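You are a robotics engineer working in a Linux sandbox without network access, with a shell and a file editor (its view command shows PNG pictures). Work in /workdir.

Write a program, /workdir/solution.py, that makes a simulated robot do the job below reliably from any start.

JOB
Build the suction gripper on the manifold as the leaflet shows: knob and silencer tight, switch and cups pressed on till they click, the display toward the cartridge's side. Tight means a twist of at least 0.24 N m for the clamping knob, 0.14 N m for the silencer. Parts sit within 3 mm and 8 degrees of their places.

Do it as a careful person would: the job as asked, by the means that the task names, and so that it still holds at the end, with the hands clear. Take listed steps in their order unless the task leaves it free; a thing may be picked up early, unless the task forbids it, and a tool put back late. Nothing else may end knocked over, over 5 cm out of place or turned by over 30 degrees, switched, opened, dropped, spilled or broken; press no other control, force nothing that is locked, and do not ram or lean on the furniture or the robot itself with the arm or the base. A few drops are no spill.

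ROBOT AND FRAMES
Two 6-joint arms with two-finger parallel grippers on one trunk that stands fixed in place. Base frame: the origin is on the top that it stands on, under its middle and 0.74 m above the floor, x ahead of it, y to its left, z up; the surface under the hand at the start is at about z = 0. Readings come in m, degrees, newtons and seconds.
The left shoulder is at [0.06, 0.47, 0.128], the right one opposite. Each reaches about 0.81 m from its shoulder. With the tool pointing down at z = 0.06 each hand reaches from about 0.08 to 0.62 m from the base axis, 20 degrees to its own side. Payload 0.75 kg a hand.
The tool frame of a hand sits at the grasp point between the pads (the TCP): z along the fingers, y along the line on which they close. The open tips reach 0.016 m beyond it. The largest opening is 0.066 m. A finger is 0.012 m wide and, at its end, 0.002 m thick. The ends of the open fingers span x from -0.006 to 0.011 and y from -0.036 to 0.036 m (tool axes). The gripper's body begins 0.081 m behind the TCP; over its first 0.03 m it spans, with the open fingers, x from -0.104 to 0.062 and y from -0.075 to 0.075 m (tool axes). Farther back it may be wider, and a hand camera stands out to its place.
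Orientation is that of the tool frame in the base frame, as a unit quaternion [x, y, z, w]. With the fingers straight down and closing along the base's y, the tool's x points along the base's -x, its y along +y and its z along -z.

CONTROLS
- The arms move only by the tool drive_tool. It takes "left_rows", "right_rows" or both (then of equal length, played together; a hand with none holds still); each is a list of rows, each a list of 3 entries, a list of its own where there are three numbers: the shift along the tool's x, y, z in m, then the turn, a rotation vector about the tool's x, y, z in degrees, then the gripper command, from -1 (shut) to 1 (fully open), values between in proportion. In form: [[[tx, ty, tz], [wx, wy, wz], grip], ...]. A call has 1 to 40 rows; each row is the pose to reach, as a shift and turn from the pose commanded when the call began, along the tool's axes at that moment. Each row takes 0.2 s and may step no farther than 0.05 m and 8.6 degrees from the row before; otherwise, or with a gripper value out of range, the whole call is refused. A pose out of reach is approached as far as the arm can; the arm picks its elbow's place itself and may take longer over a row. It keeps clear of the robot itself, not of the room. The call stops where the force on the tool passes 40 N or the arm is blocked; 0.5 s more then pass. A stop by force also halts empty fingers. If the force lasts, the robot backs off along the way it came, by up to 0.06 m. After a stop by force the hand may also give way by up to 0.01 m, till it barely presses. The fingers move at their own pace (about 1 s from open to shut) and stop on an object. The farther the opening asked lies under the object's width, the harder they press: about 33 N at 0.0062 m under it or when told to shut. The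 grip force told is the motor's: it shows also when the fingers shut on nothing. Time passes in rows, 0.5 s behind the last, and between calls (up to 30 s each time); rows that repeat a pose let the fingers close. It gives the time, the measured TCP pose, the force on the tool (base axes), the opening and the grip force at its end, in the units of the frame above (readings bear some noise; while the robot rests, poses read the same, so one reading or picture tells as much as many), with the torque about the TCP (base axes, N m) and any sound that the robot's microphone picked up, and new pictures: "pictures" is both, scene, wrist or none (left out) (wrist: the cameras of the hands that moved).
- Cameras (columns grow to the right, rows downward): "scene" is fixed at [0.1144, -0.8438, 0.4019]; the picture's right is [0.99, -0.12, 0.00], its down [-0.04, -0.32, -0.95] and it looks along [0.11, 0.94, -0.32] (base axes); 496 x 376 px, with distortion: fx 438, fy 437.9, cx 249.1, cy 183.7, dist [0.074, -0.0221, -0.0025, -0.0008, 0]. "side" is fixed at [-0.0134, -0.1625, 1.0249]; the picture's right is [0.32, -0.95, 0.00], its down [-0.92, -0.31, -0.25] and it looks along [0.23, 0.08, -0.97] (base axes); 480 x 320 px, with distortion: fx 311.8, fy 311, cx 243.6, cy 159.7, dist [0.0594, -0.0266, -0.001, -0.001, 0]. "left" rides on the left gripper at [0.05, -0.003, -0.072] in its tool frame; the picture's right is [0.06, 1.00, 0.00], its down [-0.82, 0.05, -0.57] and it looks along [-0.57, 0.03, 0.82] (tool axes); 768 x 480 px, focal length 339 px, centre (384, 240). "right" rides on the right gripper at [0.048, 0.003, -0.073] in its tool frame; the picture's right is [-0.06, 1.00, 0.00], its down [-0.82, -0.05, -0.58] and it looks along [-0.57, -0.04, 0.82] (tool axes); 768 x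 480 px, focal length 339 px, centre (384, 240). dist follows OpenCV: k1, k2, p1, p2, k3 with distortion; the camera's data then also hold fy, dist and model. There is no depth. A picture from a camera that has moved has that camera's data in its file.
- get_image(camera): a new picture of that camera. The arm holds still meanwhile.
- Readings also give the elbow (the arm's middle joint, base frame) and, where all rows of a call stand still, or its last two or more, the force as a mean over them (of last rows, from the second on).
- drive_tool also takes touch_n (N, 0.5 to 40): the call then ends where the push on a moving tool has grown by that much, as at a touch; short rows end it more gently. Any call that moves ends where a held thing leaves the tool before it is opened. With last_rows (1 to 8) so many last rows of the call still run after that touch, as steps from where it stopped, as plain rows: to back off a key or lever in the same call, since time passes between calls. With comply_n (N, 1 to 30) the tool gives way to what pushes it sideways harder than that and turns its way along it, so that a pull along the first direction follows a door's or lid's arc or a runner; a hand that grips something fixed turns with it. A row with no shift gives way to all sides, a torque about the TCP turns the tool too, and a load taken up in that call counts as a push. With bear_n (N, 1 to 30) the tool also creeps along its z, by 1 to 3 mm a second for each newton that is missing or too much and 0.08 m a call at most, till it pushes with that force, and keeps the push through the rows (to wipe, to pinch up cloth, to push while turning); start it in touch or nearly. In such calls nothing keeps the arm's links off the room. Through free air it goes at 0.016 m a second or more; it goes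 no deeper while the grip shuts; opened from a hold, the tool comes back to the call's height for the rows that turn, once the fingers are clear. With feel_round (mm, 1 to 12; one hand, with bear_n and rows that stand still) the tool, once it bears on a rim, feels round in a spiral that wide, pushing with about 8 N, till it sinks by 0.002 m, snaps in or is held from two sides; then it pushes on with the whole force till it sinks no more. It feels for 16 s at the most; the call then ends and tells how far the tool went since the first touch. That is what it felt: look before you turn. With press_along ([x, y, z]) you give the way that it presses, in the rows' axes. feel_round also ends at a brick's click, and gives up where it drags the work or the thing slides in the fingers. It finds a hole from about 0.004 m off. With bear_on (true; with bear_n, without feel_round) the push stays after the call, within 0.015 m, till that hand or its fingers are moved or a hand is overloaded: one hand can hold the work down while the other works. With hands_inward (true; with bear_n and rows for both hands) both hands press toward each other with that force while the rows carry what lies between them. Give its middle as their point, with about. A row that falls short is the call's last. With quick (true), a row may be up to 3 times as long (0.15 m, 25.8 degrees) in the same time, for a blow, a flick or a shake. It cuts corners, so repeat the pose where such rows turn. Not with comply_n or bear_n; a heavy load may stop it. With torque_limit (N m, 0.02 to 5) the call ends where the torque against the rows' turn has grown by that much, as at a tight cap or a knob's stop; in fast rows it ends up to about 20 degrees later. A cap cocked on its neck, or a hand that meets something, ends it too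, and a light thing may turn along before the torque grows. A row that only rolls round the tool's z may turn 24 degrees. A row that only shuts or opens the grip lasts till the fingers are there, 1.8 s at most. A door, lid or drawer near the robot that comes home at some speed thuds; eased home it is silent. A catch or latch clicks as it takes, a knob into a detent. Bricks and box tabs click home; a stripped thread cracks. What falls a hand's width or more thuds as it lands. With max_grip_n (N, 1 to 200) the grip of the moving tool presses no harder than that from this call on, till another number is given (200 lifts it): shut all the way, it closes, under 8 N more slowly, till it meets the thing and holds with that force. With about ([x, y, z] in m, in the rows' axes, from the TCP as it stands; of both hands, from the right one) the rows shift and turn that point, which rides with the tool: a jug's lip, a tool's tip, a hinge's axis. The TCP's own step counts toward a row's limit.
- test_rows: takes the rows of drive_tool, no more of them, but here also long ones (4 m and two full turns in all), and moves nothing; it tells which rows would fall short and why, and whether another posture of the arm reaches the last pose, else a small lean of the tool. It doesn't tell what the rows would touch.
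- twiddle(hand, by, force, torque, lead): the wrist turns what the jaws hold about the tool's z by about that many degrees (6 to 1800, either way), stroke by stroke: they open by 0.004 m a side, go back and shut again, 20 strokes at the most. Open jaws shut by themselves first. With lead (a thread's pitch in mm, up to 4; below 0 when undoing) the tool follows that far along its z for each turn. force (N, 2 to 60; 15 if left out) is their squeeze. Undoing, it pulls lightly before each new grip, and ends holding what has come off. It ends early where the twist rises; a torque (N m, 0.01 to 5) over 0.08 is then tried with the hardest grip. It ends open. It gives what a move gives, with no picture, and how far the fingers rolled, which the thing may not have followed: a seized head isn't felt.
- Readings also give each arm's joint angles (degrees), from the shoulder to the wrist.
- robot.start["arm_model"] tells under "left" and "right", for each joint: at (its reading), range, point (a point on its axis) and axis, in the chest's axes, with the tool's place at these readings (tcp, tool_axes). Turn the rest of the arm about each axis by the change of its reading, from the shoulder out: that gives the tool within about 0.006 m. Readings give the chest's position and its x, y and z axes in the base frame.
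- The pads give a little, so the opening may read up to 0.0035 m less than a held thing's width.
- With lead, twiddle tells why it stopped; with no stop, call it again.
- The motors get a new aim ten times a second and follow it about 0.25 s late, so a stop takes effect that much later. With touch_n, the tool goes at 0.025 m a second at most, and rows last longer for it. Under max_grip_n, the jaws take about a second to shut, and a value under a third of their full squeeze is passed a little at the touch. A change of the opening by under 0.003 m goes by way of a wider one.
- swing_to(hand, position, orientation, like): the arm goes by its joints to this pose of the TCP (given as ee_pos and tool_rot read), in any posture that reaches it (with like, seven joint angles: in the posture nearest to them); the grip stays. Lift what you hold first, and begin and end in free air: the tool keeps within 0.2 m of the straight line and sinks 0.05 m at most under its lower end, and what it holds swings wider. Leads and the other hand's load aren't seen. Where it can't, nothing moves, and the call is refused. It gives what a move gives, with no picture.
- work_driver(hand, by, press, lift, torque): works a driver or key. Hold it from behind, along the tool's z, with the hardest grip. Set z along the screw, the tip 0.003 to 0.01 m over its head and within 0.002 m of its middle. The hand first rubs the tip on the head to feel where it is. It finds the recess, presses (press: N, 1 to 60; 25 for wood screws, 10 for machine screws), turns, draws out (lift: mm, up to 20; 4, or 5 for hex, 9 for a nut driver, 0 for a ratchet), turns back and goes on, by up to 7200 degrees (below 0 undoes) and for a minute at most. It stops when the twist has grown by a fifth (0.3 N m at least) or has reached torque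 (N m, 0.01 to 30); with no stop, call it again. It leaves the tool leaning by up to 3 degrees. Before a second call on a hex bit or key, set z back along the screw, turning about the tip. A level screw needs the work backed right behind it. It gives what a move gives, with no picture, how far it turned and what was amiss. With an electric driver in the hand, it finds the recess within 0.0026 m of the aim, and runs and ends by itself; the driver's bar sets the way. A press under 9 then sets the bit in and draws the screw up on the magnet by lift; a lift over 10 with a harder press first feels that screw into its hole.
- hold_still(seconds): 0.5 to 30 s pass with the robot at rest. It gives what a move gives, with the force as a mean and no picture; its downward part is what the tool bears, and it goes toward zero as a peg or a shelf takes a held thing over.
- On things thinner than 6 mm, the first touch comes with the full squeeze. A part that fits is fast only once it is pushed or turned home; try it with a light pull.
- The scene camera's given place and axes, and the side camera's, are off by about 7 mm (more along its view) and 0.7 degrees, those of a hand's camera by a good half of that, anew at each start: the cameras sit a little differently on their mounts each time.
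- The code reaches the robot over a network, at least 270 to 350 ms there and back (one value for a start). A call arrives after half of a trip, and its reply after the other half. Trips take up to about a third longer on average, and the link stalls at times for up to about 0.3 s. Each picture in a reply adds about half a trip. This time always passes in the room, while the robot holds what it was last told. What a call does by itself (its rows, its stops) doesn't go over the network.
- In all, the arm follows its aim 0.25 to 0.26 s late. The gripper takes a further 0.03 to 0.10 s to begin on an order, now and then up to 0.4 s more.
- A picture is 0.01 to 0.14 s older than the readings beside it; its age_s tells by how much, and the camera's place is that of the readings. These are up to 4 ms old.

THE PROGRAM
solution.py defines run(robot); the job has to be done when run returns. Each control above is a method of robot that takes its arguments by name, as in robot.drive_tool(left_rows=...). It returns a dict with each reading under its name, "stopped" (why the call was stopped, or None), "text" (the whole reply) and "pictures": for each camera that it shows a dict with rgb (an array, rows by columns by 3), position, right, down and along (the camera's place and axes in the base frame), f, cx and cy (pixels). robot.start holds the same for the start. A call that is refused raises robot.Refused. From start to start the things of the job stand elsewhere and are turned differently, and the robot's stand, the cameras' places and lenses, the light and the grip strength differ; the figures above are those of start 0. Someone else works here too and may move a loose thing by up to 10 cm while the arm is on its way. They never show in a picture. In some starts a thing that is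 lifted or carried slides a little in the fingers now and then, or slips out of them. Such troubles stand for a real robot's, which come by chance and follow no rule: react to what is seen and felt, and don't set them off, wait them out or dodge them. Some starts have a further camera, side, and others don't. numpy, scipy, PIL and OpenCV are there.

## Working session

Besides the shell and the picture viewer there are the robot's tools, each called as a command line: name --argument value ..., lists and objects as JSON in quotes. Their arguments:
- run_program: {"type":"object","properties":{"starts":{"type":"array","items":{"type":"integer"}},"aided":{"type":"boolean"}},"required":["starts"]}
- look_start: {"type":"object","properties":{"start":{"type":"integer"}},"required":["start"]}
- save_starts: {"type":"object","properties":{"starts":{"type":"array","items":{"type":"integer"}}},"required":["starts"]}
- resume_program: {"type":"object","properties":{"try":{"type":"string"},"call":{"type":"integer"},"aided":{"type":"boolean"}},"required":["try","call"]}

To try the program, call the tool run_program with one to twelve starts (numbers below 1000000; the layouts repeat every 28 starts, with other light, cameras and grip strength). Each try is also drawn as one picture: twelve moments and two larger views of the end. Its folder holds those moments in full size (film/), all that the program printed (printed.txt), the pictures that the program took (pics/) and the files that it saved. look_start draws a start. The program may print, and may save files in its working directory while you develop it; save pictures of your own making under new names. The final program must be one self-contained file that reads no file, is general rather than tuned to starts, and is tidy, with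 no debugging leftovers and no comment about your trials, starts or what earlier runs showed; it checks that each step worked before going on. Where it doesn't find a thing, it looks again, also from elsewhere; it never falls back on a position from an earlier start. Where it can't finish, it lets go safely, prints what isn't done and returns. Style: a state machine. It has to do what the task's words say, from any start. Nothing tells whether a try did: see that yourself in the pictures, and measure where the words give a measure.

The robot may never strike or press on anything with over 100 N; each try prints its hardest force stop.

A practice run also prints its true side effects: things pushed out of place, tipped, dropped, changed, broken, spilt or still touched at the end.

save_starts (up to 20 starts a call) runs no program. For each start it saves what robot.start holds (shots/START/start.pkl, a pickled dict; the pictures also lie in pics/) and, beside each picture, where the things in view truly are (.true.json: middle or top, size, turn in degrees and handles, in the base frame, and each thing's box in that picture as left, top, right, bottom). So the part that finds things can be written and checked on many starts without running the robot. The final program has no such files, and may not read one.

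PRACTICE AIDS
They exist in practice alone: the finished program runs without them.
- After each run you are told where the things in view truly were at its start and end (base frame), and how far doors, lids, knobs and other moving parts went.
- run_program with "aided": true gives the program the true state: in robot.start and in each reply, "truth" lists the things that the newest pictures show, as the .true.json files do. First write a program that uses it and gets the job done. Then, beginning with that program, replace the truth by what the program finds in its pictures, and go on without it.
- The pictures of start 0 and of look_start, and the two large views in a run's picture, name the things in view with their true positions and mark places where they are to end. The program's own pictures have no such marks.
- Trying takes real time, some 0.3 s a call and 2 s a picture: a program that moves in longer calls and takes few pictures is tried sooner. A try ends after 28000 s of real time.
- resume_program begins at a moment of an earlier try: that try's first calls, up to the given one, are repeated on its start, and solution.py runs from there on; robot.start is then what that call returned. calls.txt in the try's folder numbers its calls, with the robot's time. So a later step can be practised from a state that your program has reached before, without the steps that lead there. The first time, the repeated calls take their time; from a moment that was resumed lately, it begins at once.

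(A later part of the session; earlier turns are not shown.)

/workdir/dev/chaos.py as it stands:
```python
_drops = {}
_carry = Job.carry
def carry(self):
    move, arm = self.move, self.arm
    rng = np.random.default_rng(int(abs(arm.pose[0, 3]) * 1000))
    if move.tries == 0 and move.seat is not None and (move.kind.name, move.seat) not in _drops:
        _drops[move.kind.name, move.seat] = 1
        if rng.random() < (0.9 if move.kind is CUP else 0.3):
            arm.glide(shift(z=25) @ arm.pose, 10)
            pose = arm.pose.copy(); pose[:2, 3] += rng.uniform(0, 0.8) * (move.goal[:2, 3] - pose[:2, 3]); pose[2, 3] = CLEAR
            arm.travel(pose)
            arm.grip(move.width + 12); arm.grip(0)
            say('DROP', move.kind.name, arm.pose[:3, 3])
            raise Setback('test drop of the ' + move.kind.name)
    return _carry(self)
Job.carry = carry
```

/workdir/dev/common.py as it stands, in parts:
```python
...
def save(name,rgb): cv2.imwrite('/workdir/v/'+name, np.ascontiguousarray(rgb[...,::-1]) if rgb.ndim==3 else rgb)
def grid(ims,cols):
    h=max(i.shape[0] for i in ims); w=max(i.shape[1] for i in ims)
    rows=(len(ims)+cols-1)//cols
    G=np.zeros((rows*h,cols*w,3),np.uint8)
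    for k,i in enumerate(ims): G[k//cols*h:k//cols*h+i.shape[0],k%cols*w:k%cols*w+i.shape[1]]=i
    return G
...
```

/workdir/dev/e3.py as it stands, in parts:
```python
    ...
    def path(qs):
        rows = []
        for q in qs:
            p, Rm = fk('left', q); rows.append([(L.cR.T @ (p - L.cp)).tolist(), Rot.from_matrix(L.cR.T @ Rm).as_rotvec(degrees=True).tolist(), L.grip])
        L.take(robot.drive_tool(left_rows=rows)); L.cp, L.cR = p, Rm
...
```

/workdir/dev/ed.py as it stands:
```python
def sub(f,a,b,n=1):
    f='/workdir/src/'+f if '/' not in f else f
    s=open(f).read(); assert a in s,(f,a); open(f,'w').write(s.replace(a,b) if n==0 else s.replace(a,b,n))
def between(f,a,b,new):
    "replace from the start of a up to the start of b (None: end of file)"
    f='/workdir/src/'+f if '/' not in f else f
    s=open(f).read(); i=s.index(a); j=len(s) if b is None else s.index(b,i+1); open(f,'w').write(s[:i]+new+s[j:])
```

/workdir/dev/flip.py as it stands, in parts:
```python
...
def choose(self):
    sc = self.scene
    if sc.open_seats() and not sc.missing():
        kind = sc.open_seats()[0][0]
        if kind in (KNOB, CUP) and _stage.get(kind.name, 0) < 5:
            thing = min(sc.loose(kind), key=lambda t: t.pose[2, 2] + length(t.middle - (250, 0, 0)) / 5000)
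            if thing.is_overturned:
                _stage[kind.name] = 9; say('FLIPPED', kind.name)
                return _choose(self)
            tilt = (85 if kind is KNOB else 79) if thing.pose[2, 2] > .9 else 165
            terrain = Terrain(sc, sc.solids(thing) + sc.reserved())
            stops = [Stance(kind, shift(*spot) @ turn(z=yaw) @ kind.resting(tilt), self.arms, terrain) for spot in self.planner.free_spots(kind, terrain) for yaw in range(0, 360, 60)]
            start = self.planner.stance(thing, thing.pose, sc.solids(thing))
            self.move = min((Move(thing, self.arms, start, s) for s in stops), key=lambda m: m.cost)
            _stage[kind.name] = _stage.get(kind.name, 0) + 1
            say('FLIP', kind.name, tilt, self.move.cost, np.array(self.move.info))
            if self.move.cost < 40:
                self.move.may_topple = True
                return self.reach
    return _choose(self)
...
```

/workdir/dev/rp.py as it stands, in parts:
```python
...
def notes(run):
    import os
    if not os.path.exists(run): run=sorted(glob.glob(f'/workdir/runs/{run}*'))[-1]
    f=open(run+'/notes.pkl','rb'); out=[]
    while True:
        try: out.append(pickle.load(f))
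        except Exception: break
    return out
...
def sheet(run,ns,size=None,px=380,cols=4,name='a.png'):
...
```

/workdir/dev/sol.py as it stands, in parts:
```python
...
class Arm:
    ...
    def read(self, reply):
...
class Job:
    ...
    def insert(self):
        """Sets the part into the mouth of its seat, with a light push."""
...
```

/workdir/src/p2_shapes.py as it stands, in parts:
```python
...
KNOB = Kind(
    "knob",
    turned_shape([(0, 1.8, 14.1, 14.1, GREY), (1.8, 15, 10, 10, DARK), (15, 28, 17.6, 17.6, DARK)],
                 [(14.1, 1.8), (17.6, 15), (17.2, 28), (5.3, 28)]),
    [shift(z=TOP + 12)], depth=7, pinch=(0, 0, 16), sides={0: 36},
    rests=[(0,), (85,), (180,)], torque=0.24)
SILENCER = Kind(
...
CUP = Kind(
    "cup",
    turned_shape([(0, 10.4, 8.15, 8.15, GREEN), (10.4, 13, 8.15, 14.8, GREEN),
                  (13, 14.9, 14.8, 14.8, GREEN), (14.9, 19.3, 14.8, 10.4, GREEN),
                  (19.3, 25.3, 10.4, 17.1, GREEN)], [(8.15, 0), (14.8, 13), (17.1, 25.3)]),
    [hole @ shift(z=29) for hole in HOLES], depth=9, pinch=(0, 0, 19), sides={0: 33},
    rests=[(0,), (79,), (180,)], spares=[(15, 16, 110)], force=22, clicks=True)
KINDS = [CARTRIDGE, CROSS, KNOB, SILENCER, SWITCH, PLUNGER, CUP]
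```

```bash
cd /workdir; for s in 56 63 64 66 75; do echo == $s; grep "FLIP\|PLAN knob\|PLAN cup\|SETBACK" runs/035_start$s/dbg.txt | sed 's/  */ /g' | cut -c1-135; done
```

```text
== 56
[88 191s] PLAN cup right seat None cost 7.89 [ 0. 72. 0.81 0. ] from [401.03 7.04 13.83] to [ 116. -132. 0.]
[191 399s] FLIP knob 85 1.6 [-37.5 57. 0.41 1.19]
[224 464s] FLIP knob 165 1.4 [-120. 24. 0.29 1.11]
[257 535s] FLIPPED knob
[257 535s] PLAN knob right seat None cost 20.06 [-135. 19. 1.62 1.81] from [ 179.18 -254.04 13.1 ] to [ 222. -170. 17.6]
[293 608s] PLAN knob right seat None cost 9.64 [45. 91. 1.15 1.44] from [ 204.93 -167.41 18.44] to [ 372. -154. 0.]
[319 656s] PLAN knob right seat 0 cost 0.0 [ 0. 72. 0. 0.] from [ 371.28 -156.26 16.68] to [329.9 2.47 70. ]
[697 1348s] FLIP cup 79 1.13 [37.5 87. 0.55 0.58]
[729 1419s] FLIP cup 165 inf [-180. 0. inf 0.99]
[729 1419s] PLAN cup left seat 0 cost 0.11 [ 7.5 75. 0.08 0.03] from [ 115.43 -133.65 11.97] to [377.85 50.69 99. ]
[762 1478s] FLIP cup 165 inf [-180. 0. inf 0.99]
[762 1478s] PLAN cup right seat 1 cost 0.23 [ 0. 72. 0.07 0.17] from [99.79 86.11 13.7 ] to [377.99 -45.61 99. ]
[805 1551s] SETBACK the cup did not find its way in
[829 1586s] FLIP cup 165 inf [-180. 0. inf 0.99]
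[829 1586s] PLAN cup right seat 2 cost 0.67 [22.5 81. 0.26 0.41] from [417.75 -93.9 13.69] to [281.69 50.43 99. ]
[869 1647s] FLIP cup 165 inf [-180. 0. inf 0.99]
[869 1647s] PLAN cup left seat 3 cost 1.26 [22.5 81. 0.78 0.49] from [288.46 142.29 13.15] to [281.95 -45.74 99. ]
== 63
[226 460s] FLIP knob 85 1.44 [-37.5 57. 0.44 1. ]
[259 522s] FLIP knob 165 45.26 [-120. 24. 44.45 0.81]
[259 522s] PLAN knob left seat None cost 9.51 [-45. 55. 1.41 1.1 ] from [122.49 3.53 18.43] to [284. 212. 0.]
[284 573s] FLIP knob 85 1.43 [-37.5 57. 0.43 1. ]
[315 633s] FLIP knob 165 44.86 [127.5 123. 44.42 0.44]
[315 633s] PLAN knob left seat None cost 9.47 [45. 90. 1.47 1. ] from [117.66 5.59 18.86] to [124. 90. 0.]
[340 681s] FLIP knob 85 1.29 [45. 90. 0.8 0.49]
[375 752s] PLAN knob right seat None cost 8.39 [45. 90. 0.57 0.81] from [ 200.01 -219.37 19.26] to [124. 90. 0.]
[399 802s] PLAN knob left seat 0 cost 0.0 [ 0. 72. 0. 0.] from [125.09 86.06 14.9 ] to [324.49 2.05 70. ]
[657 1281s] SETBACK stopped in row 9 (right hand): the held thing left the tool; the commanded pose is now the measured one
[770 1471s] FLIP cup 79 1.01 [37.5 87. 0.43 0.58]
[803 1543s] FLIP cup 165 inf [-180. 0. inf 0.99]
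[803 1543s] PLAN cup right seat 0 cost 0.25 [15. 78. 0.07 0.18] from [ -3.06 -220.68 13.58] to [372.49 50.22 99. ]
[818 1576s] SETBACK stopped in row 9 (right hand): the held thing left the tool; the commanded pose is now the measured one
[880 1708s] FLIP cup 165 inf [-180. 0. inf 0.99]
[880 1708s] PLAN cup right seat 0 cost 0.26 [15. 78. 0.08 0.18] from [ 414.24 -158.74 12.99] to [372.49 50.22 99. ]
[910 1761s] FLIP cup 165 inf [-180. 0. inf 0.99]
[910 1761s] PLAN cup right seat 1 cost 0.07 [ 7.5 75. 0.03 0.04] from [ 124.15 -262.12 13.6 ] to [372.66 -45.95 99. ]
[936 1808s] FLIP cup 165 inf [-180. 0. inf 0.99]
[936 1808s] PLAN cup left seat 2 cost 1.14 [22.5 81. 0.73 0.4 ] from [277.75 143.06 13.93] to [276.41 50.14 99. ]
[965 1865s] PLAN cup right seat 3 cost 72.99 [-45. 56. 65.4 7.59] from [ 85.97 -360.95 11.57] to [276.37 -46. 99. ]
[970 1878s] SETBACK the cup is not where it was
[979 1899s] PLAN cup right seat 3 cost 258.79 [-37.5 59. 252.65 6.14] from [ 93.11 -365.13 13.55] to [276.37 -46. 99. ]
[983 1911s] SETBACK the right arm fell short of a pose
[988 1918s] PLAN cup right seat 3 cost 264.79 [-37.5 59. 258.65 6.14] from [ 93.11 -365.13 13.55] to [276.37 -46. 99. ]
[991 1923s] SETBACK the right arm fell short of a pose
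[996 1930s] PLAN cup right seat 3 cost 270.79 [-37.5 59. 264.65 6.14] from [ 93.11 -365.13 13.55] to [276.37 -46. 99. ]
[999 1934s] SETBACK the right arm fell short of a pose
[1004 1941s] PLAN cup right seat 3 cost 276.79 [-37.5 59. 270.65 6.14] from [ 93.11 -365.13 13.55] to [276.37 -46. 99. ]
[1007 1945s] SETBACK the right arm fell short of a pose
[1012 1952s] PLAN cup right seat 3 cost 282.79 [-37.5 59. 276.65 6.14] from [ 93.11 -365.13 13.55] to [276.37 -46. 99. ]
[1015 1956s] SETBACK the right arm fell short of a pose
[1020 1964s] PLAN cup right seat 3 cost 288.79 [-37.5 59. 282.65 6.14] from [ 93.11 -365.13 13.55] to [276.37 -46. 99. ]
[1023 1968s] SETBACK the right arm fell short of a pose
== 64
[88 188s] PLAN cup left seat None cost 7.13 [ 7.5 75. 0.05 0.02] from [418.63 54.24 13.41] to [292. 288. 0.]
[111 257s] PLAN cup right seat None cost 7.07 [ 0. 72. 0.01 0. ] from [240.97 -48.82 12.69] to [ 130. -112. 0.]
[134 298s] PLAN knob right seat None cost 7.01 [ 0. 72. 0.01 0. ] from [215.82 19.52 13.42] to [ 110. -244. 0.]
[228 453s] FLIP knob 85 1.35 [45. 90. 0.87 0.49]
[260 518s] FLIP knob 165 1.42 [-120. 24. 0.47 0.95]
[293 589s] FLIPPED knob
[293 589s] PLAN knob left seat None cost 19.82 [-135. 19. 1.43 1.1 ] from [384.9 130.24 12.58] to [346. 220. 17.6]
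[327 661s] PLAN knob left seat None cost 10.18 [-45. 55. 2.09 1.09] from [331.23 220.18 17.67] to [332. 220. 0.]
[350 706s] PLAN knob left seat 0 cost 0.0 [ 0. 72. 0. 0.] from [331.86 220.36 15.82] to [333.1 0.97 70. ]
[737 1381s] FLIP cup 79 1.11 [-37.5 57. 0.41 0.69]
[765 1435s] FLIP cup 165 inf [-180. 0. inf 0.99]
[765 1435s] PLAN cup left seat 0 cost 0.05 [ 7.5 75. 0.02 0.03] from [293.4 287.33 12.8 ] to [380.7 49.53 99. ]
[802 1500s] FLIP cup 165 inf [-180. 0. inf 0.99]
[802 1500s] PLAN cup right seat 1 cost 0.05 [ 7.5 75. 0.02 0.03] from [ 199.26 -264.42 12.81] to [381.51 -46.78 99. ]
[839 1561s] FLIP cup 165 inf [-180. 0. inf 0.99]
[839 1561s] PLAN cup right seat 2 cost 0.05 [ 7.5 75. 0.02 0.03] from [ 65.97 -145.85 12.78] to [284.64 48.68 99. ]
[881 1626s] FLIP cup 165 inf [-180. 0. inf 0.99]
[881 1626s] PLAN cup left seat 3 cost 1.32 [22.5 81. 0.91 0.41] from [128.69 92.73 12.61] to [285.42 -47.52 99. ]
== 66
[88 193s] PLAN cup left seat None cost 7.1 [ 0. 72. 0.05 0. ] from [187.35 -50.34 13.22] to [230. 208. 0.]
[233 478s] FLIP knob 85 2.27 [45. 90. 1.08 1.18]
[238 492s] SETBACK the knob is not where it was
[249 516s] FLIP knob 85 2.5 [-45. 55. 1.11 1.38]
[281 580s] FLIP knob 165 2.55 [-120. 24. 1.22 1.33]
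[313 647s] FLIPPED knob
[313 647s] PLAN knob right seat None cost 22.79 [-135. 19. 1.58 1.8 ] from [ 157.88 -198.78 13.71] to [ 151. -185.88 17.6 ]
[347 720s] PLAN knob right seat None cost 16.67 [-45. 55. 8.5 1.11] from [ 157.87 -201.03 18.68] to [ 158. -198. 0.]
[372 767s] PLAN knob right seat 0 cost 0.0 [ 0. 72. 0. 0.] from [ 157.71 -199.38 15.59] to [278.48 -49.84 70. ]
[686 1372s] SETBACK stopped in row 10 (right hand): the held thing left the tool; the commanded pose is now the measured one
[769 1520s] FLIP cup 79 1.28 [37.5 87. 0.72 0.55]
[803 1590s] FLIP cup 165 45.33 [127.5 123. 44.86 0.47]
[803 1590s] PLAN cup right seat 0 cost 0.05 [ 7.5 75. 0.02 0.03] from [ 316.85 -410.93 14.69] to [326.66 -1.85 99. ]
[833 1647s] FLIP cup 165 45.33 [127.5 123. 44.86 0.47]
[833 1647s] PLAN cup right seat 1 cost 0.07 [ 7.5 75. 0.03 0.04] from [ 386.68 -162.62 13.04] to [326.47 -98.02 99. ]
[860 1692s] FLIP cup 165 45.33 [127.5 123. 44.86 0.47]
[860 1692s] PLAN cup left seat 2 cost 0.05 [ 7.5 75. 0.02 0.03] from [229.1 207.66 14.74] to [230.35 -1.81 99. ]
[890 1747s] FLIP cup 165 45.33 [127.5 123. 44.86 0.47]
[890 1747s] PLAN cup right seat 3 cost 3.6 [45. 90. 0.49 3.12] from [ 169.76 -184.36 11.96] to [230.27 -97.79 99. ]
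[896 1766s] SETBACK the cup is not where it was
[908 1794s] PLAN cup right seat 3 cost 1.64 [30. 84. 0.57 1.07] from [ 170.88 -183.95 12.88] to [230.27 -97.79 99. ]
[912 1804s] SETBACK the cup is not where it was
[924 1832s] PLAN cup right seat 3 cost 1.01 [22.5 81. 0.51 0.51] from [ 170.8 -183.8 13.71] to [230.27 -97.79 99. ]
== 75
[88 189s] PLAN cup left seat None cost 7.05 [ 0. 72. 0. 0.] from [266.57 56.16 13.14] to [142. 170. 0.]
[111 259s] PLAN cup right seat None cost 7.19 [ 7.5 75. 0.13 0.02] from [445.55 -15.78 13.81] to [170. 84. 0.]
[245 489s] FLIP knob 85 2.29 [-37.5 57. 1.29 1. ]
[279 560s] FLIP knob 165 45.62 [-120. 24. 44.95 0.67]
[279 560s] PLAN knob right seat None cost 8.16 [-37.5 57. 0.74 0.41] from [128.17 -0.1 18.66] to [130. -90. 0.]
[302 606s] FLIP knob 85 1.36 [45. 90. 0.81 0.55]
[335 679s] FLIP knob 165 2.36 [-120. 24. 1.69 0.67]
[369 752s] FLIPPED knob
[369 752s] PLAN knob right seat None cost 19.18 [-135. 19. 1.55 1.13] from [ 179.66 -172.58 15.18] to [ 227. -342.12 17.6 ]
[402 822s] PLAN knob right seat None cost 8.48 [45. 90. 0.58 0.88] from [ 217.06 -328.77 19.74] to [220. 0. 0.]
[427 869s] PLAN knob left seat 0 cost 0.02 [ 0. 72. 0.01 0.01] from [217.96 -3.04 15.62] to [376.65 47.62 70. ]
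[845 1646s] FLIP cup 79 0.98 [-37.5 57. 0.41 0.56]
[878 1713s] FLIP cup 165 inf [-180. 0. inf 0.29]
[878 1713s] PLAN cup left seat 0 cost 0.05 [ 7.5 75. 0.02 0.03] from [142.38 169.52 11.69] to [425.54 94.88 99. ]
[905 1766s] FLIP cup 165 inf [-180. 0. inf 0.29]
[905 1766s] PLAN cup right seat 1 cost 0.19 [15. 78. 0.07 0.12] from [ 247.82 -194.9 15.08] to [423.94 -1.24 99. ]
[935 1819s] FLIP cup 165 inf [-180. 0. inf 0.29]
[935 1819s] PLAN cup right seat 2 cost 0.81 [22.5 81. 0.41 0.41] from [ 195.9 -257.99 13.65] to [329.35 96.48 99. ]
[942 1835s] SETBACK the cup is not where it was
[953 1859s] FLIP cup 165 inf [-180. 0. inf 0.29]
[953 1859s] PLAN cup right seat 2 cost 0.88 [22.5 81. 0.48 0.41] from [ 133.27 -258.97 14.76] to [329.35 96.48 99. ]
[980 1911s] PLAN cup right seat 3 cost 1.6 [30. 84. 0.62 0.98] from [ 175.84 -174.48 13.65] to [327.79 0.33 99. ]
```

```bash
cd /workdir/dev && cat > t62.py <<'EOF'
from rp import *
import sys
ims=[]
for run in sorted(glob.glob(f'/workdir/runs/{sys.argv[1]}*')):
    N=notes(run); out=[]
    for n,k,kw in N:
        if k=='view' and kw['tag']=='sight':
            nm,pose=kw['things'][0]; t=np.degrees(np.arccos(np.clip(pose[2,2],-1,1)))
            if nm in('cup','knob') and t>20: out.append((n,nm,round(t)))
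    print(run[-2:],' '.join('%d:%s%d'%(n,nm[0],t) for n,nm,t in out))
    c=[n for n,nm,t in out if nm=='cup']
    if c: ims+=sheet(run,c[-3:-1],size=(234,20,300,240),px=380,name=None)
save('a.png',grid(ims,5))
EOF
python3 t62.py 035
```

```text
56 229:k90 232:k91 234:k91 262:k180 265:k180 267:k180 297:k90 300:k90 302:k90 874:c63 877:c63 879:c62
63 264:k88 267:k88 269:k88 319:k89 322:k89 324:k90 380:k89 383:k89 385:k90 941:c60 944:c60 946:c59
64 265:k88 268:k88 271:k88 298:k180 301:k180 303:k179 331:k87 334:k87 336:k87 886:c60 889:c60 891:c59
66 285:k79 288:k79 290:k79 318:k180 321:k180 323:k180 351:k90 354:k89 356:k89 896:c82 912:c72 928:c61 931:c61 933:c61
75 283:k78 286:k78 288:k78 340:k89 343:k89 345:k89 374:k180 377:k179 379:k179 406:k89 409:k89 411:k90 984:c63 987:c63 989:c62
```

View /workdir/v/a.png

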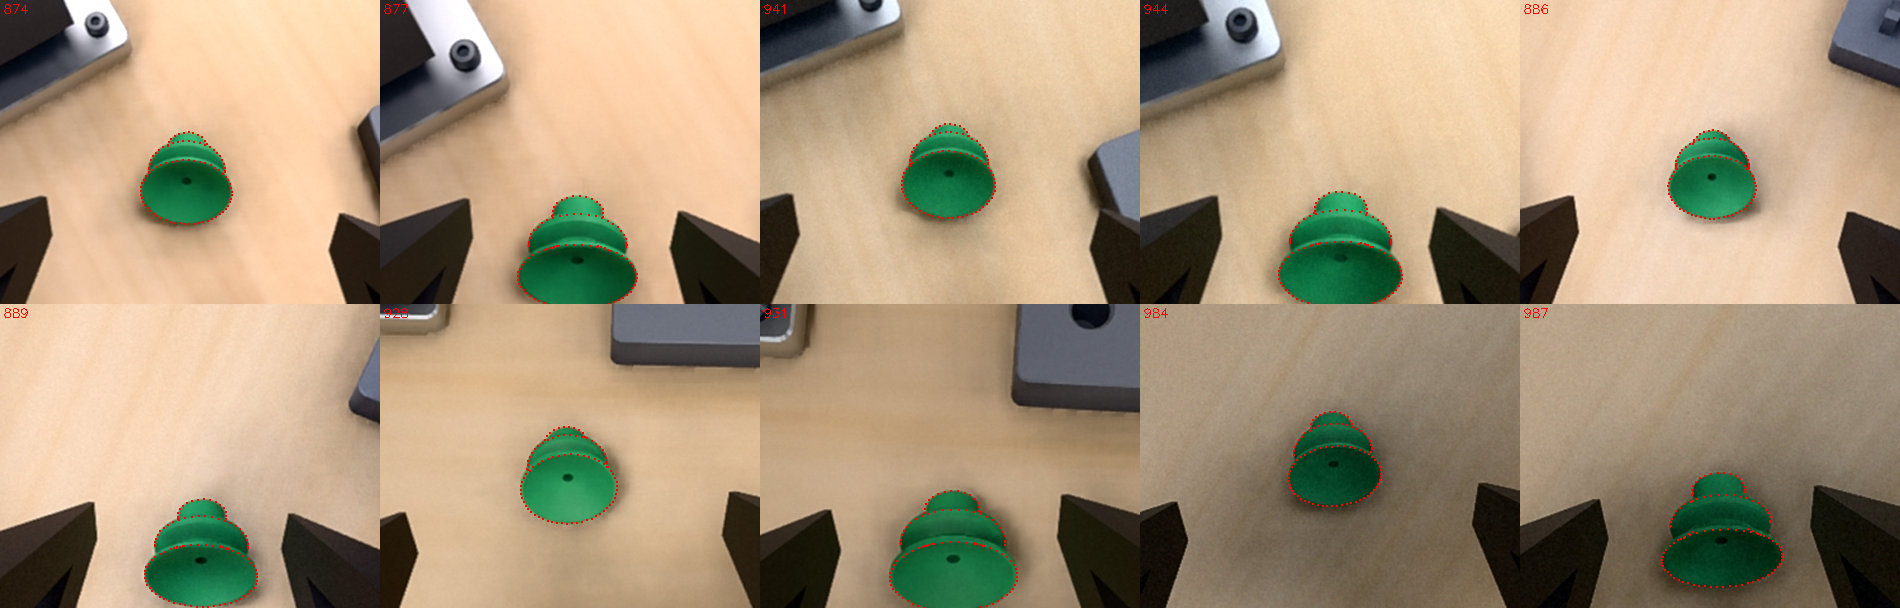

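```bash
cd /workdir && cat > /tmp/e.py <<'EOF'
import sys; sys.path.insert(0,'/workdir/dev')
from ed import *
sub('p2_shapes.py','rests=[(0,), (79,), (180,)]','rests=[(0,), (61,), (180,)]')
sub('p2_shapes.py','rests=[(0,), (85,), (180,)]','rests=[(0,), (90,), (78,), (180,)]')
s=open('/workdir/dev/flip.py').read().replace('kind in (KNOB, CUP)','kind is CUP').replace('else 79','else 61').replace('else 165','else 147').replace('< 40','< 60')
open('/workdir/dev/stress.py','w').write(s+open('/workdir/dev/chaos.py').read().replace('0.9 if move.kind is CUP else 0.3','0.6 if move.kind is CUP else 0.35'))
EOF
python3 /tmp/e.py && python3 dev/build.py dev/stress.py
```

```text
2112 lines
```

run_program --starts '[57,58,60,65,67,68,70,71]' --aided true

```text
start 57: the program ran to its end; ended at 2309 s after 1141 calls; force stops 1, the hardest at 54 N; side effects: none; picture: runs/036_start57/film.png
truly, at the start (base frame, m): ejector cartridge middle [0.121, 0.206, 0.01], turned 25.0 degrees; cross plate middle [0.4, 0.314, 0.006], turned 94.0 degrees; spring plunger middle [0.255, -0.039, 0.025], turned -171.0 degrees; spring plunger middle [0.467, 0.181, 0.025], turned 133.0 degrees; spring plunger middle [0.455, 0.009, 0.025], turned 122.0 degrees; spring plunger middle [0.412, -0.037, 0.025], turned -85.0 degrees; clamping knob middle [0.161, -0.13, 0.014], turned -98.0 degrees; silencer middle [0.483, 0.057, 0.033], turned 71.0 degrees; vacuum switch middle [0.303, 0.071, 0.012], turned 21.0 degrees; suction cup middle [0.193, -0.301, 0.013], turned 148.0 degrees; suction cup middle [0.392, 0.14, 0.013], turned 148.0 degrees; suction cup middle [0.138, 0.074, 0.013], turned 74.0 degrees; suction cup middle [0.462, -0.128, 0.013], turned -5.0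 degrees; plunger holder middle [0.34, -0.19, 0.008], turned -90.0 degrees; fittings holder middle [0.24, 0.285, 0.012], turned -90.0 degrees; leaflet middle [0.616, 0.05, 0.133], turned -89.0 degrees
truly, at the end (base frame, m): ejector cartridge middle [0.36, 0.05, 0.039], turned -90.0 degrees; cross plate middle [0.38, 0.05, 0.064], turned 45.0 degrees; spring plunger middle [0.332, 0.098, 0.082], turned 5.0 degrees; spring plunger middle [0.428, 0.002, 0.082], turned 166.0 degrees; spring plunger middle [0.428, 0.099, 0.082], turned -176.0 degrees; spring plunger middle [0.332, 0.002, 0.082], turned -5.0 degrees; clamping knob middle [0.38, 0.05, 0.084], turned -74.0 degrees; silencer middle [0.38, -0.003, 0.083], turned 160.0 degrees; vacuum switch middle [0.38, 0.103, 0.071], turned -89.0 degrees; suction cup middle [0.354, -0.208, 0.029], turned -31.0 degrees; suction cup middle [0.13, 0.145, 0.013], turned 120.0 degrees; suction cup middle [0.428, 0.002, 0.112], turned -69.0 degrees; suction cup middle [0.428, 0.099, 0.112], turned -5.0 degrees; fittings holder middle [0.24, 0.285, 0.012], turned -90.0 degrees; plunger holder middle [0.34, -0.19, 0.008], turned -90.0 degrees
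Setback: the switch is not where it was.
Setback: test drop of the knob.
Setback: the switch did not show its display.
Setback: test drop of the plunger.
Setback: test drop of the plunger.
Setback: test drop of the cup.
Setback: test drop of the cup.
Setback: the fingers did not close well on the cup.
Setback: the fingers did not close well on the cup.
Setback: stopped in row 5 (left hand): the force on the tool passed its limit at 54 N (the readings are from after the stop); the commanded pose is now the measured one.
Setback: the fingers did not close well on the cup.
Setback: the fingers did not close well on the cup.
Setback: the fingers did not close well on the cup.
Setback: the fingers did not close well on the cup.
Not done: cup 3 of 4 is not mounted.
Not done: cup 4 of 4 is not mounted.

start 58: the program ran to its end; ended at 1986 s after 1004 calls; force stops 0; side effects: none; picture: runs/036_start58/film.png
truly, at the start (base frame, m): ejector cartridge middle [0.246, 0.332, 0.017], turned 81.0 degrees; cross plate middle [0.46, 0.344, 0.006], turned 78.0 degrees; spring plunger middle [0.251, 0.086, 0.025], turned 67.0 degrees; spring plunger middle [0.144, 0.202, 0.025], turned -128.0 degrees; spring plunger middle [0.107, -0.303, 0.025], turned -46.0 degrees; spring plunger middle [0.424, -0.119, 0.025], turned -152.0 degrees; clamping knob middle [0.089, 0.101, 0.014], turned -176.0 degrees; silencer middle [0.282, 0.485, 0.033], turned -41.0 degrees; vacuum switch middle [0.114, 0.026, 0.022], turned -95.0 degrees; suction cup middle [0.422, 0.21, 0.013], turned -17.0 degrees; suction cup middle [0.245, -0.286, 0.013], turned -131.0 degrees; suction cup middle [0.193, 0.044, 0.013], turned 49.0 degrees; suction cup middle [0.221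, -0.161, 0.013], turned -59.0 degrees; fittings holder middle [0.177, 0.325, 0.012], turned -77.0 degrees; plunger holder middle [0.29, -0.14, 0.008], turned -90.0 degrees
truly, at the end (base frame, m): ejector cartridge middle [0.31, 0.1, 0.039], turned -90.0 degrees; cross plate middle [0.33, 0.1, 0.064], turned 45.0 degrees; spring plunger middle [0.378, 0.148, 0.082], turned 125.0 degrees; spring plunger middle [0.282, 0.051, 0.082], turned 147.0 degrees; spring plunger middle [0.282, 0.148, 0.082], turned 59.0 degrees; spring plunger middle [0.378, 0.052, 0.082], turned -165.0 degrees; clamping knob middle [0.33, 0.1, 0.084], turned 62.0 degrees; silencer middle [0.33, 0.047, 0.083], turned -94.0 degrees; vacuum switch middle [0.33, 0.153, 0.071], turned -90.0 degrees; suction cup middle [0.378, 0.148, 0.112], turned 12.0 degrees; suction cup middle [0.378, 0.052, 0.112], turned -132.0 degrees; suction cup middle [0.247, 0.097, 0.013], turned 6.0 degrees; suction cup middle [0.282, 0.148, 0.112], turned 42.0 degrees; fittings holder middle [0.177, 0.325, 0.012], turned -77.0 degrees; plunger holder middle [0.29, -0.14, 0.008], turned -90.0 degrees
Setback: test drop of the cartridge.
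Setback: test drop of the switch.
Setback: test drop of the plunger.
Setback: test drop of the cup.
Setback: test drop of the cup.
Setback: the fingers did not close well on the cup.
Setback: the fingers did not close well on the cup.
Setback: test drop of the cup.
Setback: the fingers did not close well on the cup.
Setback: the fingers did not close well on the cup.
Setback: the fingers did not close well on the cup.
Setback: the fingers did not close well on the cup.
Not done: cup 4 of 4 is not mounted.

start 60: the program ran to its end; ended at 693 s after 321 calls; force stops 0; side effects: none; picture: runs/036_start60/film.png
truly, at the start (base frame, m): ejector cartridge middle [0.28, 0.152, 0.01], turned 102.0 degrees; cross plate middle [0.301, 0.327, 0.006], turned -87.0 degrees; spring plunger middle [0.163, -0.084, 0.025], turned 118.0 degrees; spring plunger middle [0.105, 0.086, 0.025], turned 12.0 degrees; spring plunger middle [0.053, -0.148, 0.025], turned 55.0 degrees; spring plunger middle [0.313, -0.347, 0.025], turned 112.0 degrees; clamping knob middle [0.022, -0.219, 0.014], turned 19.0 degrees; silencer middle [0.047, 0.143, 0.033], turned 18.0 degrees; vacuum switch middle [0.007, 0.283, 0.022], turned 94.0 degrees; suction cup middle [0.2, 0.14, 0.013], turned 132.0 degrees; suction cup middle [0.106, 0.144, 0.013], turned 162.0 degrees; suction cup middle [0.213, 0.022, 0.013], turned 83.0 degrees; suction cup middle [0.372, -0.154, 0.013], turned -92.0 degrees; plunger holder middle [0.24, -0.19, 0.008], turned -90.0 degrees; leaflet middle [0.556, 0.07, 0.133], turned -87.0 degrees; fittings holder middle [0.14, 0.285, 0.012], turned -90.0 degrees
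truly, at the end (base frame, m): ejector cartridge middle [0.26, 0.05, 0.039], turned -90.0 degrees; cross plate middle [0.28, 0.05, 0.064], turned -135.0 degrees; spring plunger middle [0.211, -0.069, 0.008], turned 107.0 degrees; spring plunger middle [0.105, 0.086, 0.025], turned 12.0 degrees; spring plunger middle [0.053, -0.148, 0.025], turned 55.0 degrees; spring plunger middle [0.313, -0.347, 0.025], turned 112.0 degrees; clamping knob middle [0.041, -0.043, 0.017], turned 95.0 degrees; silencer middle [0.047, 0.143, 0.033], turned 18.0 degrees; vacuum switch middle [0.007, 0.283, 0.022], turned 94.0 degrees; suction cup middle [0.2, 0.14, 0.013], turned 132.0 degrees; suction cup middle [0.106, 0.144, 0.013], turned 162.0 degrees; suction cup middle [0.155, -0.149, 0.013], turned 157.0 degrees; suction cup middle [0.372, -0.154, 0.013], turned -92.0 degrees; fittings holder middle [0.14, 0.285, 0.012], turned -90.0 degrees; plunger holder middle [0.24, -0.19, 0.008], turned -90.0 degrees
Setback: stopped in row 7 (left hand): the held thing left the tool; the commanded pose is now the measured one.
Setback: test drop of the knob.
Setback: the left arm fell short of a pose.
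Setback: the left arm fell short of a pose.
Setback: the left arm fell short of a pose.
Setback: the left arm fell short of a pose.
Setback: the right arm fell short of a pose.
Setback: the right arm fell short of a pose.
Not done: knob 1 of 1 is not mounted.
Not done: silencer 1 of 1 is not mounted.
Not done: switch 1 of 1 is not mounted.
Not done: plunger 1 of 4 is not mounted.
Not done: plunger 2 of 4 is not mounted.
Not done: plunger 3 of 4 is not mounted.
Not done: plunger 4 of 4 is not mounted.
Not done: cup 1 of 4 is not mounted.
Not done: cup 2 of 4 is not mounted.
Not done: cup 3 of 4 is not mounted.
Not done: cup 4 of 4 is not mounted.

start 65: the program ran to its end; ended at 1683 s after 851 calls; force stops 1, the hardest at 41 N; side effects: none; picture: runs/036_start65/film.png
truly, at the start (base frame, m): ejector cartridge middle [0.207, 0.14, 0.01], turned -138.0 degrees; cross plate middle [0.505, 0.32, 0.006], turned -167.0 degrees; spring plunger middle [0.325, 0.135, 0.025], turned 125.0 degrees; spring plunger middle [0.193, 0.027, 0.025], turned -78.0 degrees; spring plunger middle [0.364, -0.354, 0.025], turned 29.0 degrees; spring plunger middle [0.317, -0.065, 0.025], turned -101.0 degrees; clamping knob middle [0.275, 0.048, 0.014], turned 122.0 degrees; silencer middle [0.12, 0.276, 0.033], turned -134.0 degrees; vacuum switch middle [0.308, 0.357, 0.022], turned 145.0 degrees; suction cup middle [0.464, -0.027, 0.013], turned 95.0 degrees; suction cup middle [0.464, -0.15, 0.013], turned -152.0 degrees; suction cup middle [0.405, -0.133, 0.013], turned 77.0 degrees; suction cup middle [0.123, -0.201, 0.013], turned 46.0 degrees; plunger holder middle [0.34, -0.19, 0.008], turned -90.0 degrees; fittings holder middle [0.24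, 0.285, 0.012], turned -90.0 degrees; leaflet middle [0.617, -0.007, 0.133], turned -94.0 degrees
truly, at the end (base frame, m): ejector cartridge middle [0.36, 0.05, 0.039], turned -90.0 degrees; cross plate middle [0.38, 0.05, 0.064], turned 135.0 degrees; spring plunger middle [0.428, 0.097, 0.082], turned 169.0 degrees; spring plunger middle [0.385, 0.083, 0.076], turned -82.0 degrees; spring plunger middle [0.332, 0.098, 0.082], turned 92.0 degrees; spring plunger middle [0.428, 0.002, 0.082], turned -147.0 degrees; clamping knob middle [0.38, 0.05, 0.084], turned 121.0 degrees; silencer middle [0.38, -0.003, 0.083], turned -141.0 degrees; vacuum switch middle [0.38, 0.103, 0.071], turned -90.0 degrees; suction cup middle [0.464, -0.027, 0.013], turned 95.0 degrees; suction cup middle [0.464, -0.15, 0.013], turned -152.0 degrees; suction cup middle [0.405, -0.133, 0.013], turned 77.0 degrees; suction cup middle [0.123, -0.201, 0.013], turned 46.0 degrees; fittings holder middle [0.24, 0.285, 0.012], turned -90.0 degrees; plunger holder middle [0.34, -0.19, 0.008], turned -90.0 degrees
Setback: test drop of the knob.
Setback: the knob is not where it was.
Setback: the knob is not where it was.
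Setback: the knob is not where it was.
Setback: test drop of the switch.
Setback: test drop of the plunger.
Setback: stopped in row 1 (left hand): the force on the tool passed its limit at 41 N (the readings are from after the stop); the commanded pose is now the measured one.
Setback: the plunger is not where it was.
Setback: the plunger is not where it was.
Setback: the plunger is not where it was.
Setback: the plunger is not where it was.
Setback: the plunger is not where it was.
Setback: the plunger is not where it was.
Not done: plunger 4 of 4 is not mounted.
Not done: cup 1 of 4 is not mounted.
Not done: cup 2 of 4 is not mounted.
Not done: cup 3 of 4 is not mounted.
Not done: cup 4 of 4 is not mounted.

start 67: the program ran to its end; ended at 2194 s after 1122 calls; force stops 1, the hardest at 40 N; side effects: none; picture: runs/036_start67/film.png
truly, at the start (base frame, m): ejector cartridge middle [0.301, 0.135, 0.01], turned -76.0 degrees; cross plate middle [0.384, 0.251, 0.006], turned -3.0 degrees; spring plunger middle [0.229, -0.237, 0.025], turned 0.0 degrees; spring plunger middle [0.431, -0.085, 0.025], turned 88.0 degrees; spring plunger middle [0.31, -0.334, 0.025], turned 17.0 degrees; spring plunger middle [0.359, -0.065, 0.025], turned 80.0 degrees; clamping knob middle [0.412, -0.154, 0.014], turned -117.0 degrees; silencer middle [0.333, 0.389, 0.033], turned -7.0 degrees; vacuum switch middle [0.176, 0.07, 0.022], turned -73.0 degrees; suction cup middle [0.208, 0.01, 0.013], turned 167.0 degrees; suction cup middle [0.291, -0.004, 0.013], turned -165.0 degrees; suction cup middle [0.102, 0.022, 0.013], turned -120.0 degrees; suction cup middle [0.224, -0.154, 0.013], turned -175.0 degrees; plunger holder middle [0.34, -0.19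, 0.008], turned -90.0 degrees; leaflet middle [0.602, 0.146, 0.133], turned -96.0 degrees; fittings holder middle [0.24, 0.285, 0.012], turned -90.0 degrees
truly, at the end (base frame, m): ejector cartridge middle [0.36, 0.05, 0.039], turned -89.0 degrees; cross plate middle [0.38, 0.05, 0.064], turned 45.0 degrees; spring plunger middle [0.332, 0.002, 0.082], turned -30.0 degrees; spring plunger middle [0.428, 0.002, 0.082], turned 57.0 degrees; spring plunger middle [0.332, 0.098, 0.082], turned 47.0 degrees; spring plunger middle [0.428, 0.097, 0.082], turned 64.0 degrees; clamping knob middle [0.38, 0.05, 0.084], turned -86.0 degrees; silencer middle [0.38, -0.003, 0.083], turned -49.0 degrees; vacuum switch middle [0.38, 0.103, 0.071], turned -90.0 degrees; suction cup middle [0.282, 0.176, 0.013], turned 105.0 degrees; suction cup middle [0.133, 0.092, 0.013], turned -44.0 degrees; suction cup middle [0.301, -0.002, 0.013], turned -84.0 degrees; suction cup middle [0.428, 0.097, 0.112], turned -146.0 degrees; fittings holder middle [0.24, 0.285, 0.012], turned -90.0 degrees; plunger holder middle [0.34, -0.19, 0.008], turned -90.0 degrees; leaflet middle [0.602, 0.146, 0.133], turned -96.0 degrees
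Setback: test drop of the cross plate.
Setback: test drop of the switch.
Setback: stopped in row 2 (left hand): the held thing left the tool; the commanded pose is now the measured one.
Setback: test drop of the cup.
Setback: test drop of the cup.
Setback: stopped in row 5 (left hand): the force on the tool passed its limit at 40 N (the readings are from after the stop); the commanded pose is now the measured one.
Setback: the cup did not go home.
Setback: the cup did not go home.
Setback: the cup did not go home.
Setback: the cup is not where it was.
Setback: the cup did not go home.
Setback: the cup did not go home.
Setback: the cup did not go home.
Setback: the cup did not go home.
Setback: the cup is not where it was.
Not done: cup 2 of 4 is not mounted.
Not done: cup 3 of 4 is not mounted.
Not done: cup 4 of 4 is not mounted.

start 68: the program ran to its end; ended at 1751 s after 908 calls; force stops 0; side effects: none; picture: runs/036_start68/film.png
truly, at the start (base frame, m): ejector cartridge middle [0.386, 0.273, 0.01], turned -163.0 degrees; cross plate middle [0.412, 0.202, 0.006], turned 60.0 degrees; spring plunger middle [0.435, -0.033, 0.025], turned 156.0 degrees; spring plunger middle [0.165, 0.08, 0.025], turned -149.0 degrees; spring plunger middle [0.279, 0.008, 0.025], turned -102.0 degrees; spring plunger middle [0.242, -0.138, 0.025], turned 143.0 degrees; clamping knob middle [0.159, 0.015, 0.014], turned 154.0 degrees; silencer middle [0.195, 0.374, 0.033], turned 155.0 degrees; vacuum switch middle [0.255, 0.073, 0.022], turned 147.0 degrees; suction cup middle [0.311, -0.1, 0.013], turned -49.0 degrees; suction cup middle [0.438, -0.121, 0.013], turned -172.0 degrees; suction cup middle [0.072, -0.182, 0.013], turned 51.0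 degrees; suction cup middle [0.357, -0.421, 0.013], turned 7.0 degrees; plunger holder middle [0.34, -0.24, 0.008], turned -90.0 degrees; fittings holder middle [0.24, 0.235, 0.012], turned -90.0 degrees; leaflet middle [0.643, 0.058, 0.133], turned -89.0 degrees
truly, at the end (base frame, m): 
Setback: test drop of the cartridge.
Setback: test drop of the cross plate.
Setback: test drop of the cup.
Setback: test drop of the cup.
Setback: the fingers did not close well on the cup.
Setback: the fingers did not close well on the cup.
Setback: the fingers did not close well on the cup.
Setback: the fingers did not close well on the cup.
Setback: the fingers did not close well on the cup.
Setback: the fingers did not close well on the cup.
Not done: cup 2 of 4 is not mounted.
Not done: cup 3 of 4 is not mounted.
Not done: cup 4 of 4 is not mounted.

start 70: the program ran to its end; ended at 2299 s after 1144 calls; force stops 0; side effects: none; picture: runs/036_start70/film.png
truly, at the start (base frame, m): ejector cartridge middle [0.319, 0.305, 0.01], turned 177.0 degrees; cross plate middle [0.417, 0.342, 0.006], turned 113.0 degrees; spring plunger middle [0.254, -0.256, 0.025], turned 17.0 degrees; spring plunger middle [0.265, -0.144, 0.025], turned -69.0 degrees; spring plunger middle [0.417, -0.172, 0.025], turned 19.0 degrees; spring plunger middle [0.21, -0.078, 0.025], turned -179.0 degrees; clamping knob middle [0.181, 0.044, 0.014], turned -23.0 degrees; silencer middle [0.283, 0.152, 0.033], turned 52.0 degrees; vacuum switch middle [0.276, 0.06, 0.022], turned 44.0 degrees; suction cup middle [0.45, 0.003, 0.013], turned 73.0 degrees; suction cup middle [0.148, -0.159, 0.013], turned 91.0 degrees; suction cup middle [0.507, -0.076, 0.013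], turned 117.0 degrees; suction cup middle [0.21, -0.169, 0.013], turned 115.0 degrees; plunger holder middle [0.34, -0.09, 0.008], turned -90.0 degrees; fittings holder middle [0.24, 0.385, 0.012], turned -90.0 degrees; leaflet middle [0.655, 0.118, 0.133], turned -92.0 degrees
truly, at the end (base frame, m): ejector cartridge middle [0.36, 0.15, 0.039], turned 91.0 degrees; cross plate middle [0.38, 0.15, 0.064], turned 135.0 degrees; spring plunger middle [0.332, 0.103, 0.082], turned 15.0 degrees; spring plunger middle [0.428, 0.102, 0.082], turned 7.0 degrees; spring plunger middle [0.333, 0.199, 0.082], turned 65.0 degrees; spring plunger middle [0.429, 0.198, 0.082], turned -132.0 degrees; clamping knob middle [0.38, 0.15, 0.084], turned -74.0 degrees; silencer middle [0.38, 0.097, 0.083], turned 142.0 degrees; vacuum switch middle [0.38, 0.203, 0.071], turned -91.0 degrees; suction cup middle [0.429, 0.198, 0.112], turned 118.0 degrees; suction cup middle [-0.012, -0.095, 0.013], turned 99.0 degrees; suction cup middle [0.428, 0.102, 0.112], turned 134.0 degrees; suction cup middle [0.228, -0.172, 0.013], turned 7.0 degrees; fittings holder middle [0.24, 0.385, 0.012], turned -90.0 degrees; plunger holder middle [0.34, -0.09, 0.008], turned -90.0 degrees
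Setback: test drop of the cross plate.
Setback: test drop of the knob.
Setback: test drop of the silencer.
Setback: test drop of the switch.
Setback: test drop of the cup.
Setback: the fingers did not close well on the cup.
Setback: the fingers did not close well on the cup.
Setback: the fingers did not close well on the cup.
Setback: the fingers did not close well on the cup.
Setback: the fingers did not close well on the cup.
Setback: the fingers did not close well on the cup.
Setback: the fingers did not close well on the cup.
Not done: cup 3 of 4 is not mounted.
Not done: cup 4 of 4 is not mounted.

start 71: the program ran to its end; ended at 2028 s after 1025 calls; force stops 3, the hardest at 47 N; side effects: none; picture: runs/036_start71/film.png
truly, at the start (base frame, m): ejector cartridge middle [0.484, 0.219, 0.01], turned -116.0 degrees; cross plate middle [0.422, 0.385, 0.006], turned 179.0 degrees; spring plunger middle [0.381, 0.278, 0.025], turned -151.0 degrees; spring plunger middle [0.134, -0.203, 0.025], turned 27.0 degrees; spring plunger middle [0.241, -0.137, 0.025], turned 33.0 degrees; spring plunger middle [0.247, 0.074, 0.025], turned -171.0 degrees; clamping knob middle [0.447, 0.028, 0.014], turned -89.0 degrees; silencer middle [0.256, 0.204, 0.033], turned 64.0 degrees; vacuum switch middle [0.33, 0.034, 0.022], turned 165.0 degrees; suction cup middle [0.425, -0.173, 0.013], turned 34.0 degrees; suction cup middle [0.127, 0.161, 0.013], turned -52.0 degrees; suction cup middle [0.336, -0.229, 0.013], turned -22.0 degrees; suction cup middle [0.1, -0.025, 0.013], turned -176.0 degrees; plunger holder middle [0.34, -0.09, 0.008], turned -90.0 degrees; leaflet middle [0.648, 0.166, 0.133], turned -92.0 degrees; fittings holder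 middle [0.24, 0.385, 0.012], turned -90.0 degrees
truly, at the end (base frame, m): ejector cartridge middle [0.36, 0.15, 0.039], turned -90.0 degrees; cross plate middle [0.38, 0.15, 0.064], turned 135.0 degrees; spring plunger middle [0.428, 0.101, 0.082], turned -111.0 degrees; spring plunger middle [0.332, 0.102, 0.082], turned -169.0 degrees; spring plunger middle [0.332, 0.198, 0.082], turned 61.0 degrees; spring plunger middle [0.428, 0.197, 0.082], turned -126.0 degrees; clamping knob middle [0.38, 0.15, 0.084], turned -118.0 degrees; silencer middle [0.38, 0.097, 0.083], turned -29.0 degrees; vacuum switch middle [0.38, 0.203, 0.071], turned -90.0 degrees; suction cup middle [0.428, 0.101, 0.112], turned 3.0 degrees; suction cup middle [0.428, 0.197, 0.112], turned 85.0 degrees; suction cup middle [0.332, 0.198, 0.112], turned -44.0 degrees; suction cup middle [0.332, 0.102, 0.112], turned -157.0 degrees; fittings holder middle [0.24, 0.385, 0.012], turned -90.0 degrees; leaflet middle [0.648, 0.166, 0.133], turned -92.0 degrees; plunger holder middle [0.34, -0.09, 0.008], turned -90.0 degrees
Setback: the silencer sits beside its thread.
Setback: the switch did not find its way in.
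Setback: test drop of the plunger.
Setback: stopped in row 6 (left hand): the force on the tool passed its limit at 43 N (the readings are from after the stop); the commanded pose is now the measured one.
Setback: the fingers did not close well on the cup.
Setback: stopped in row 1 (left hand): the force on the tool passed its limit at 40 N (the readings are from after the stop); the commanded pose is now the measured one.
Setback: stopped in row 1 (left hand): the force on the tool passed its limit at 47 N (the readings are from after the stop); the commanded pose is now the measured one.
Setback: test drop of the cup.
Setback: the cup is not where it was.
Setback: test drop of the cup.
Setback: the fingers did not close well on the cup.
Setback: the fingers did not close well on the cup.
Setback: the fingers did not close well on the cup.
Setback: the fingers did not close well on the cup.
Setback: the fingers did not close well on the cup.
```

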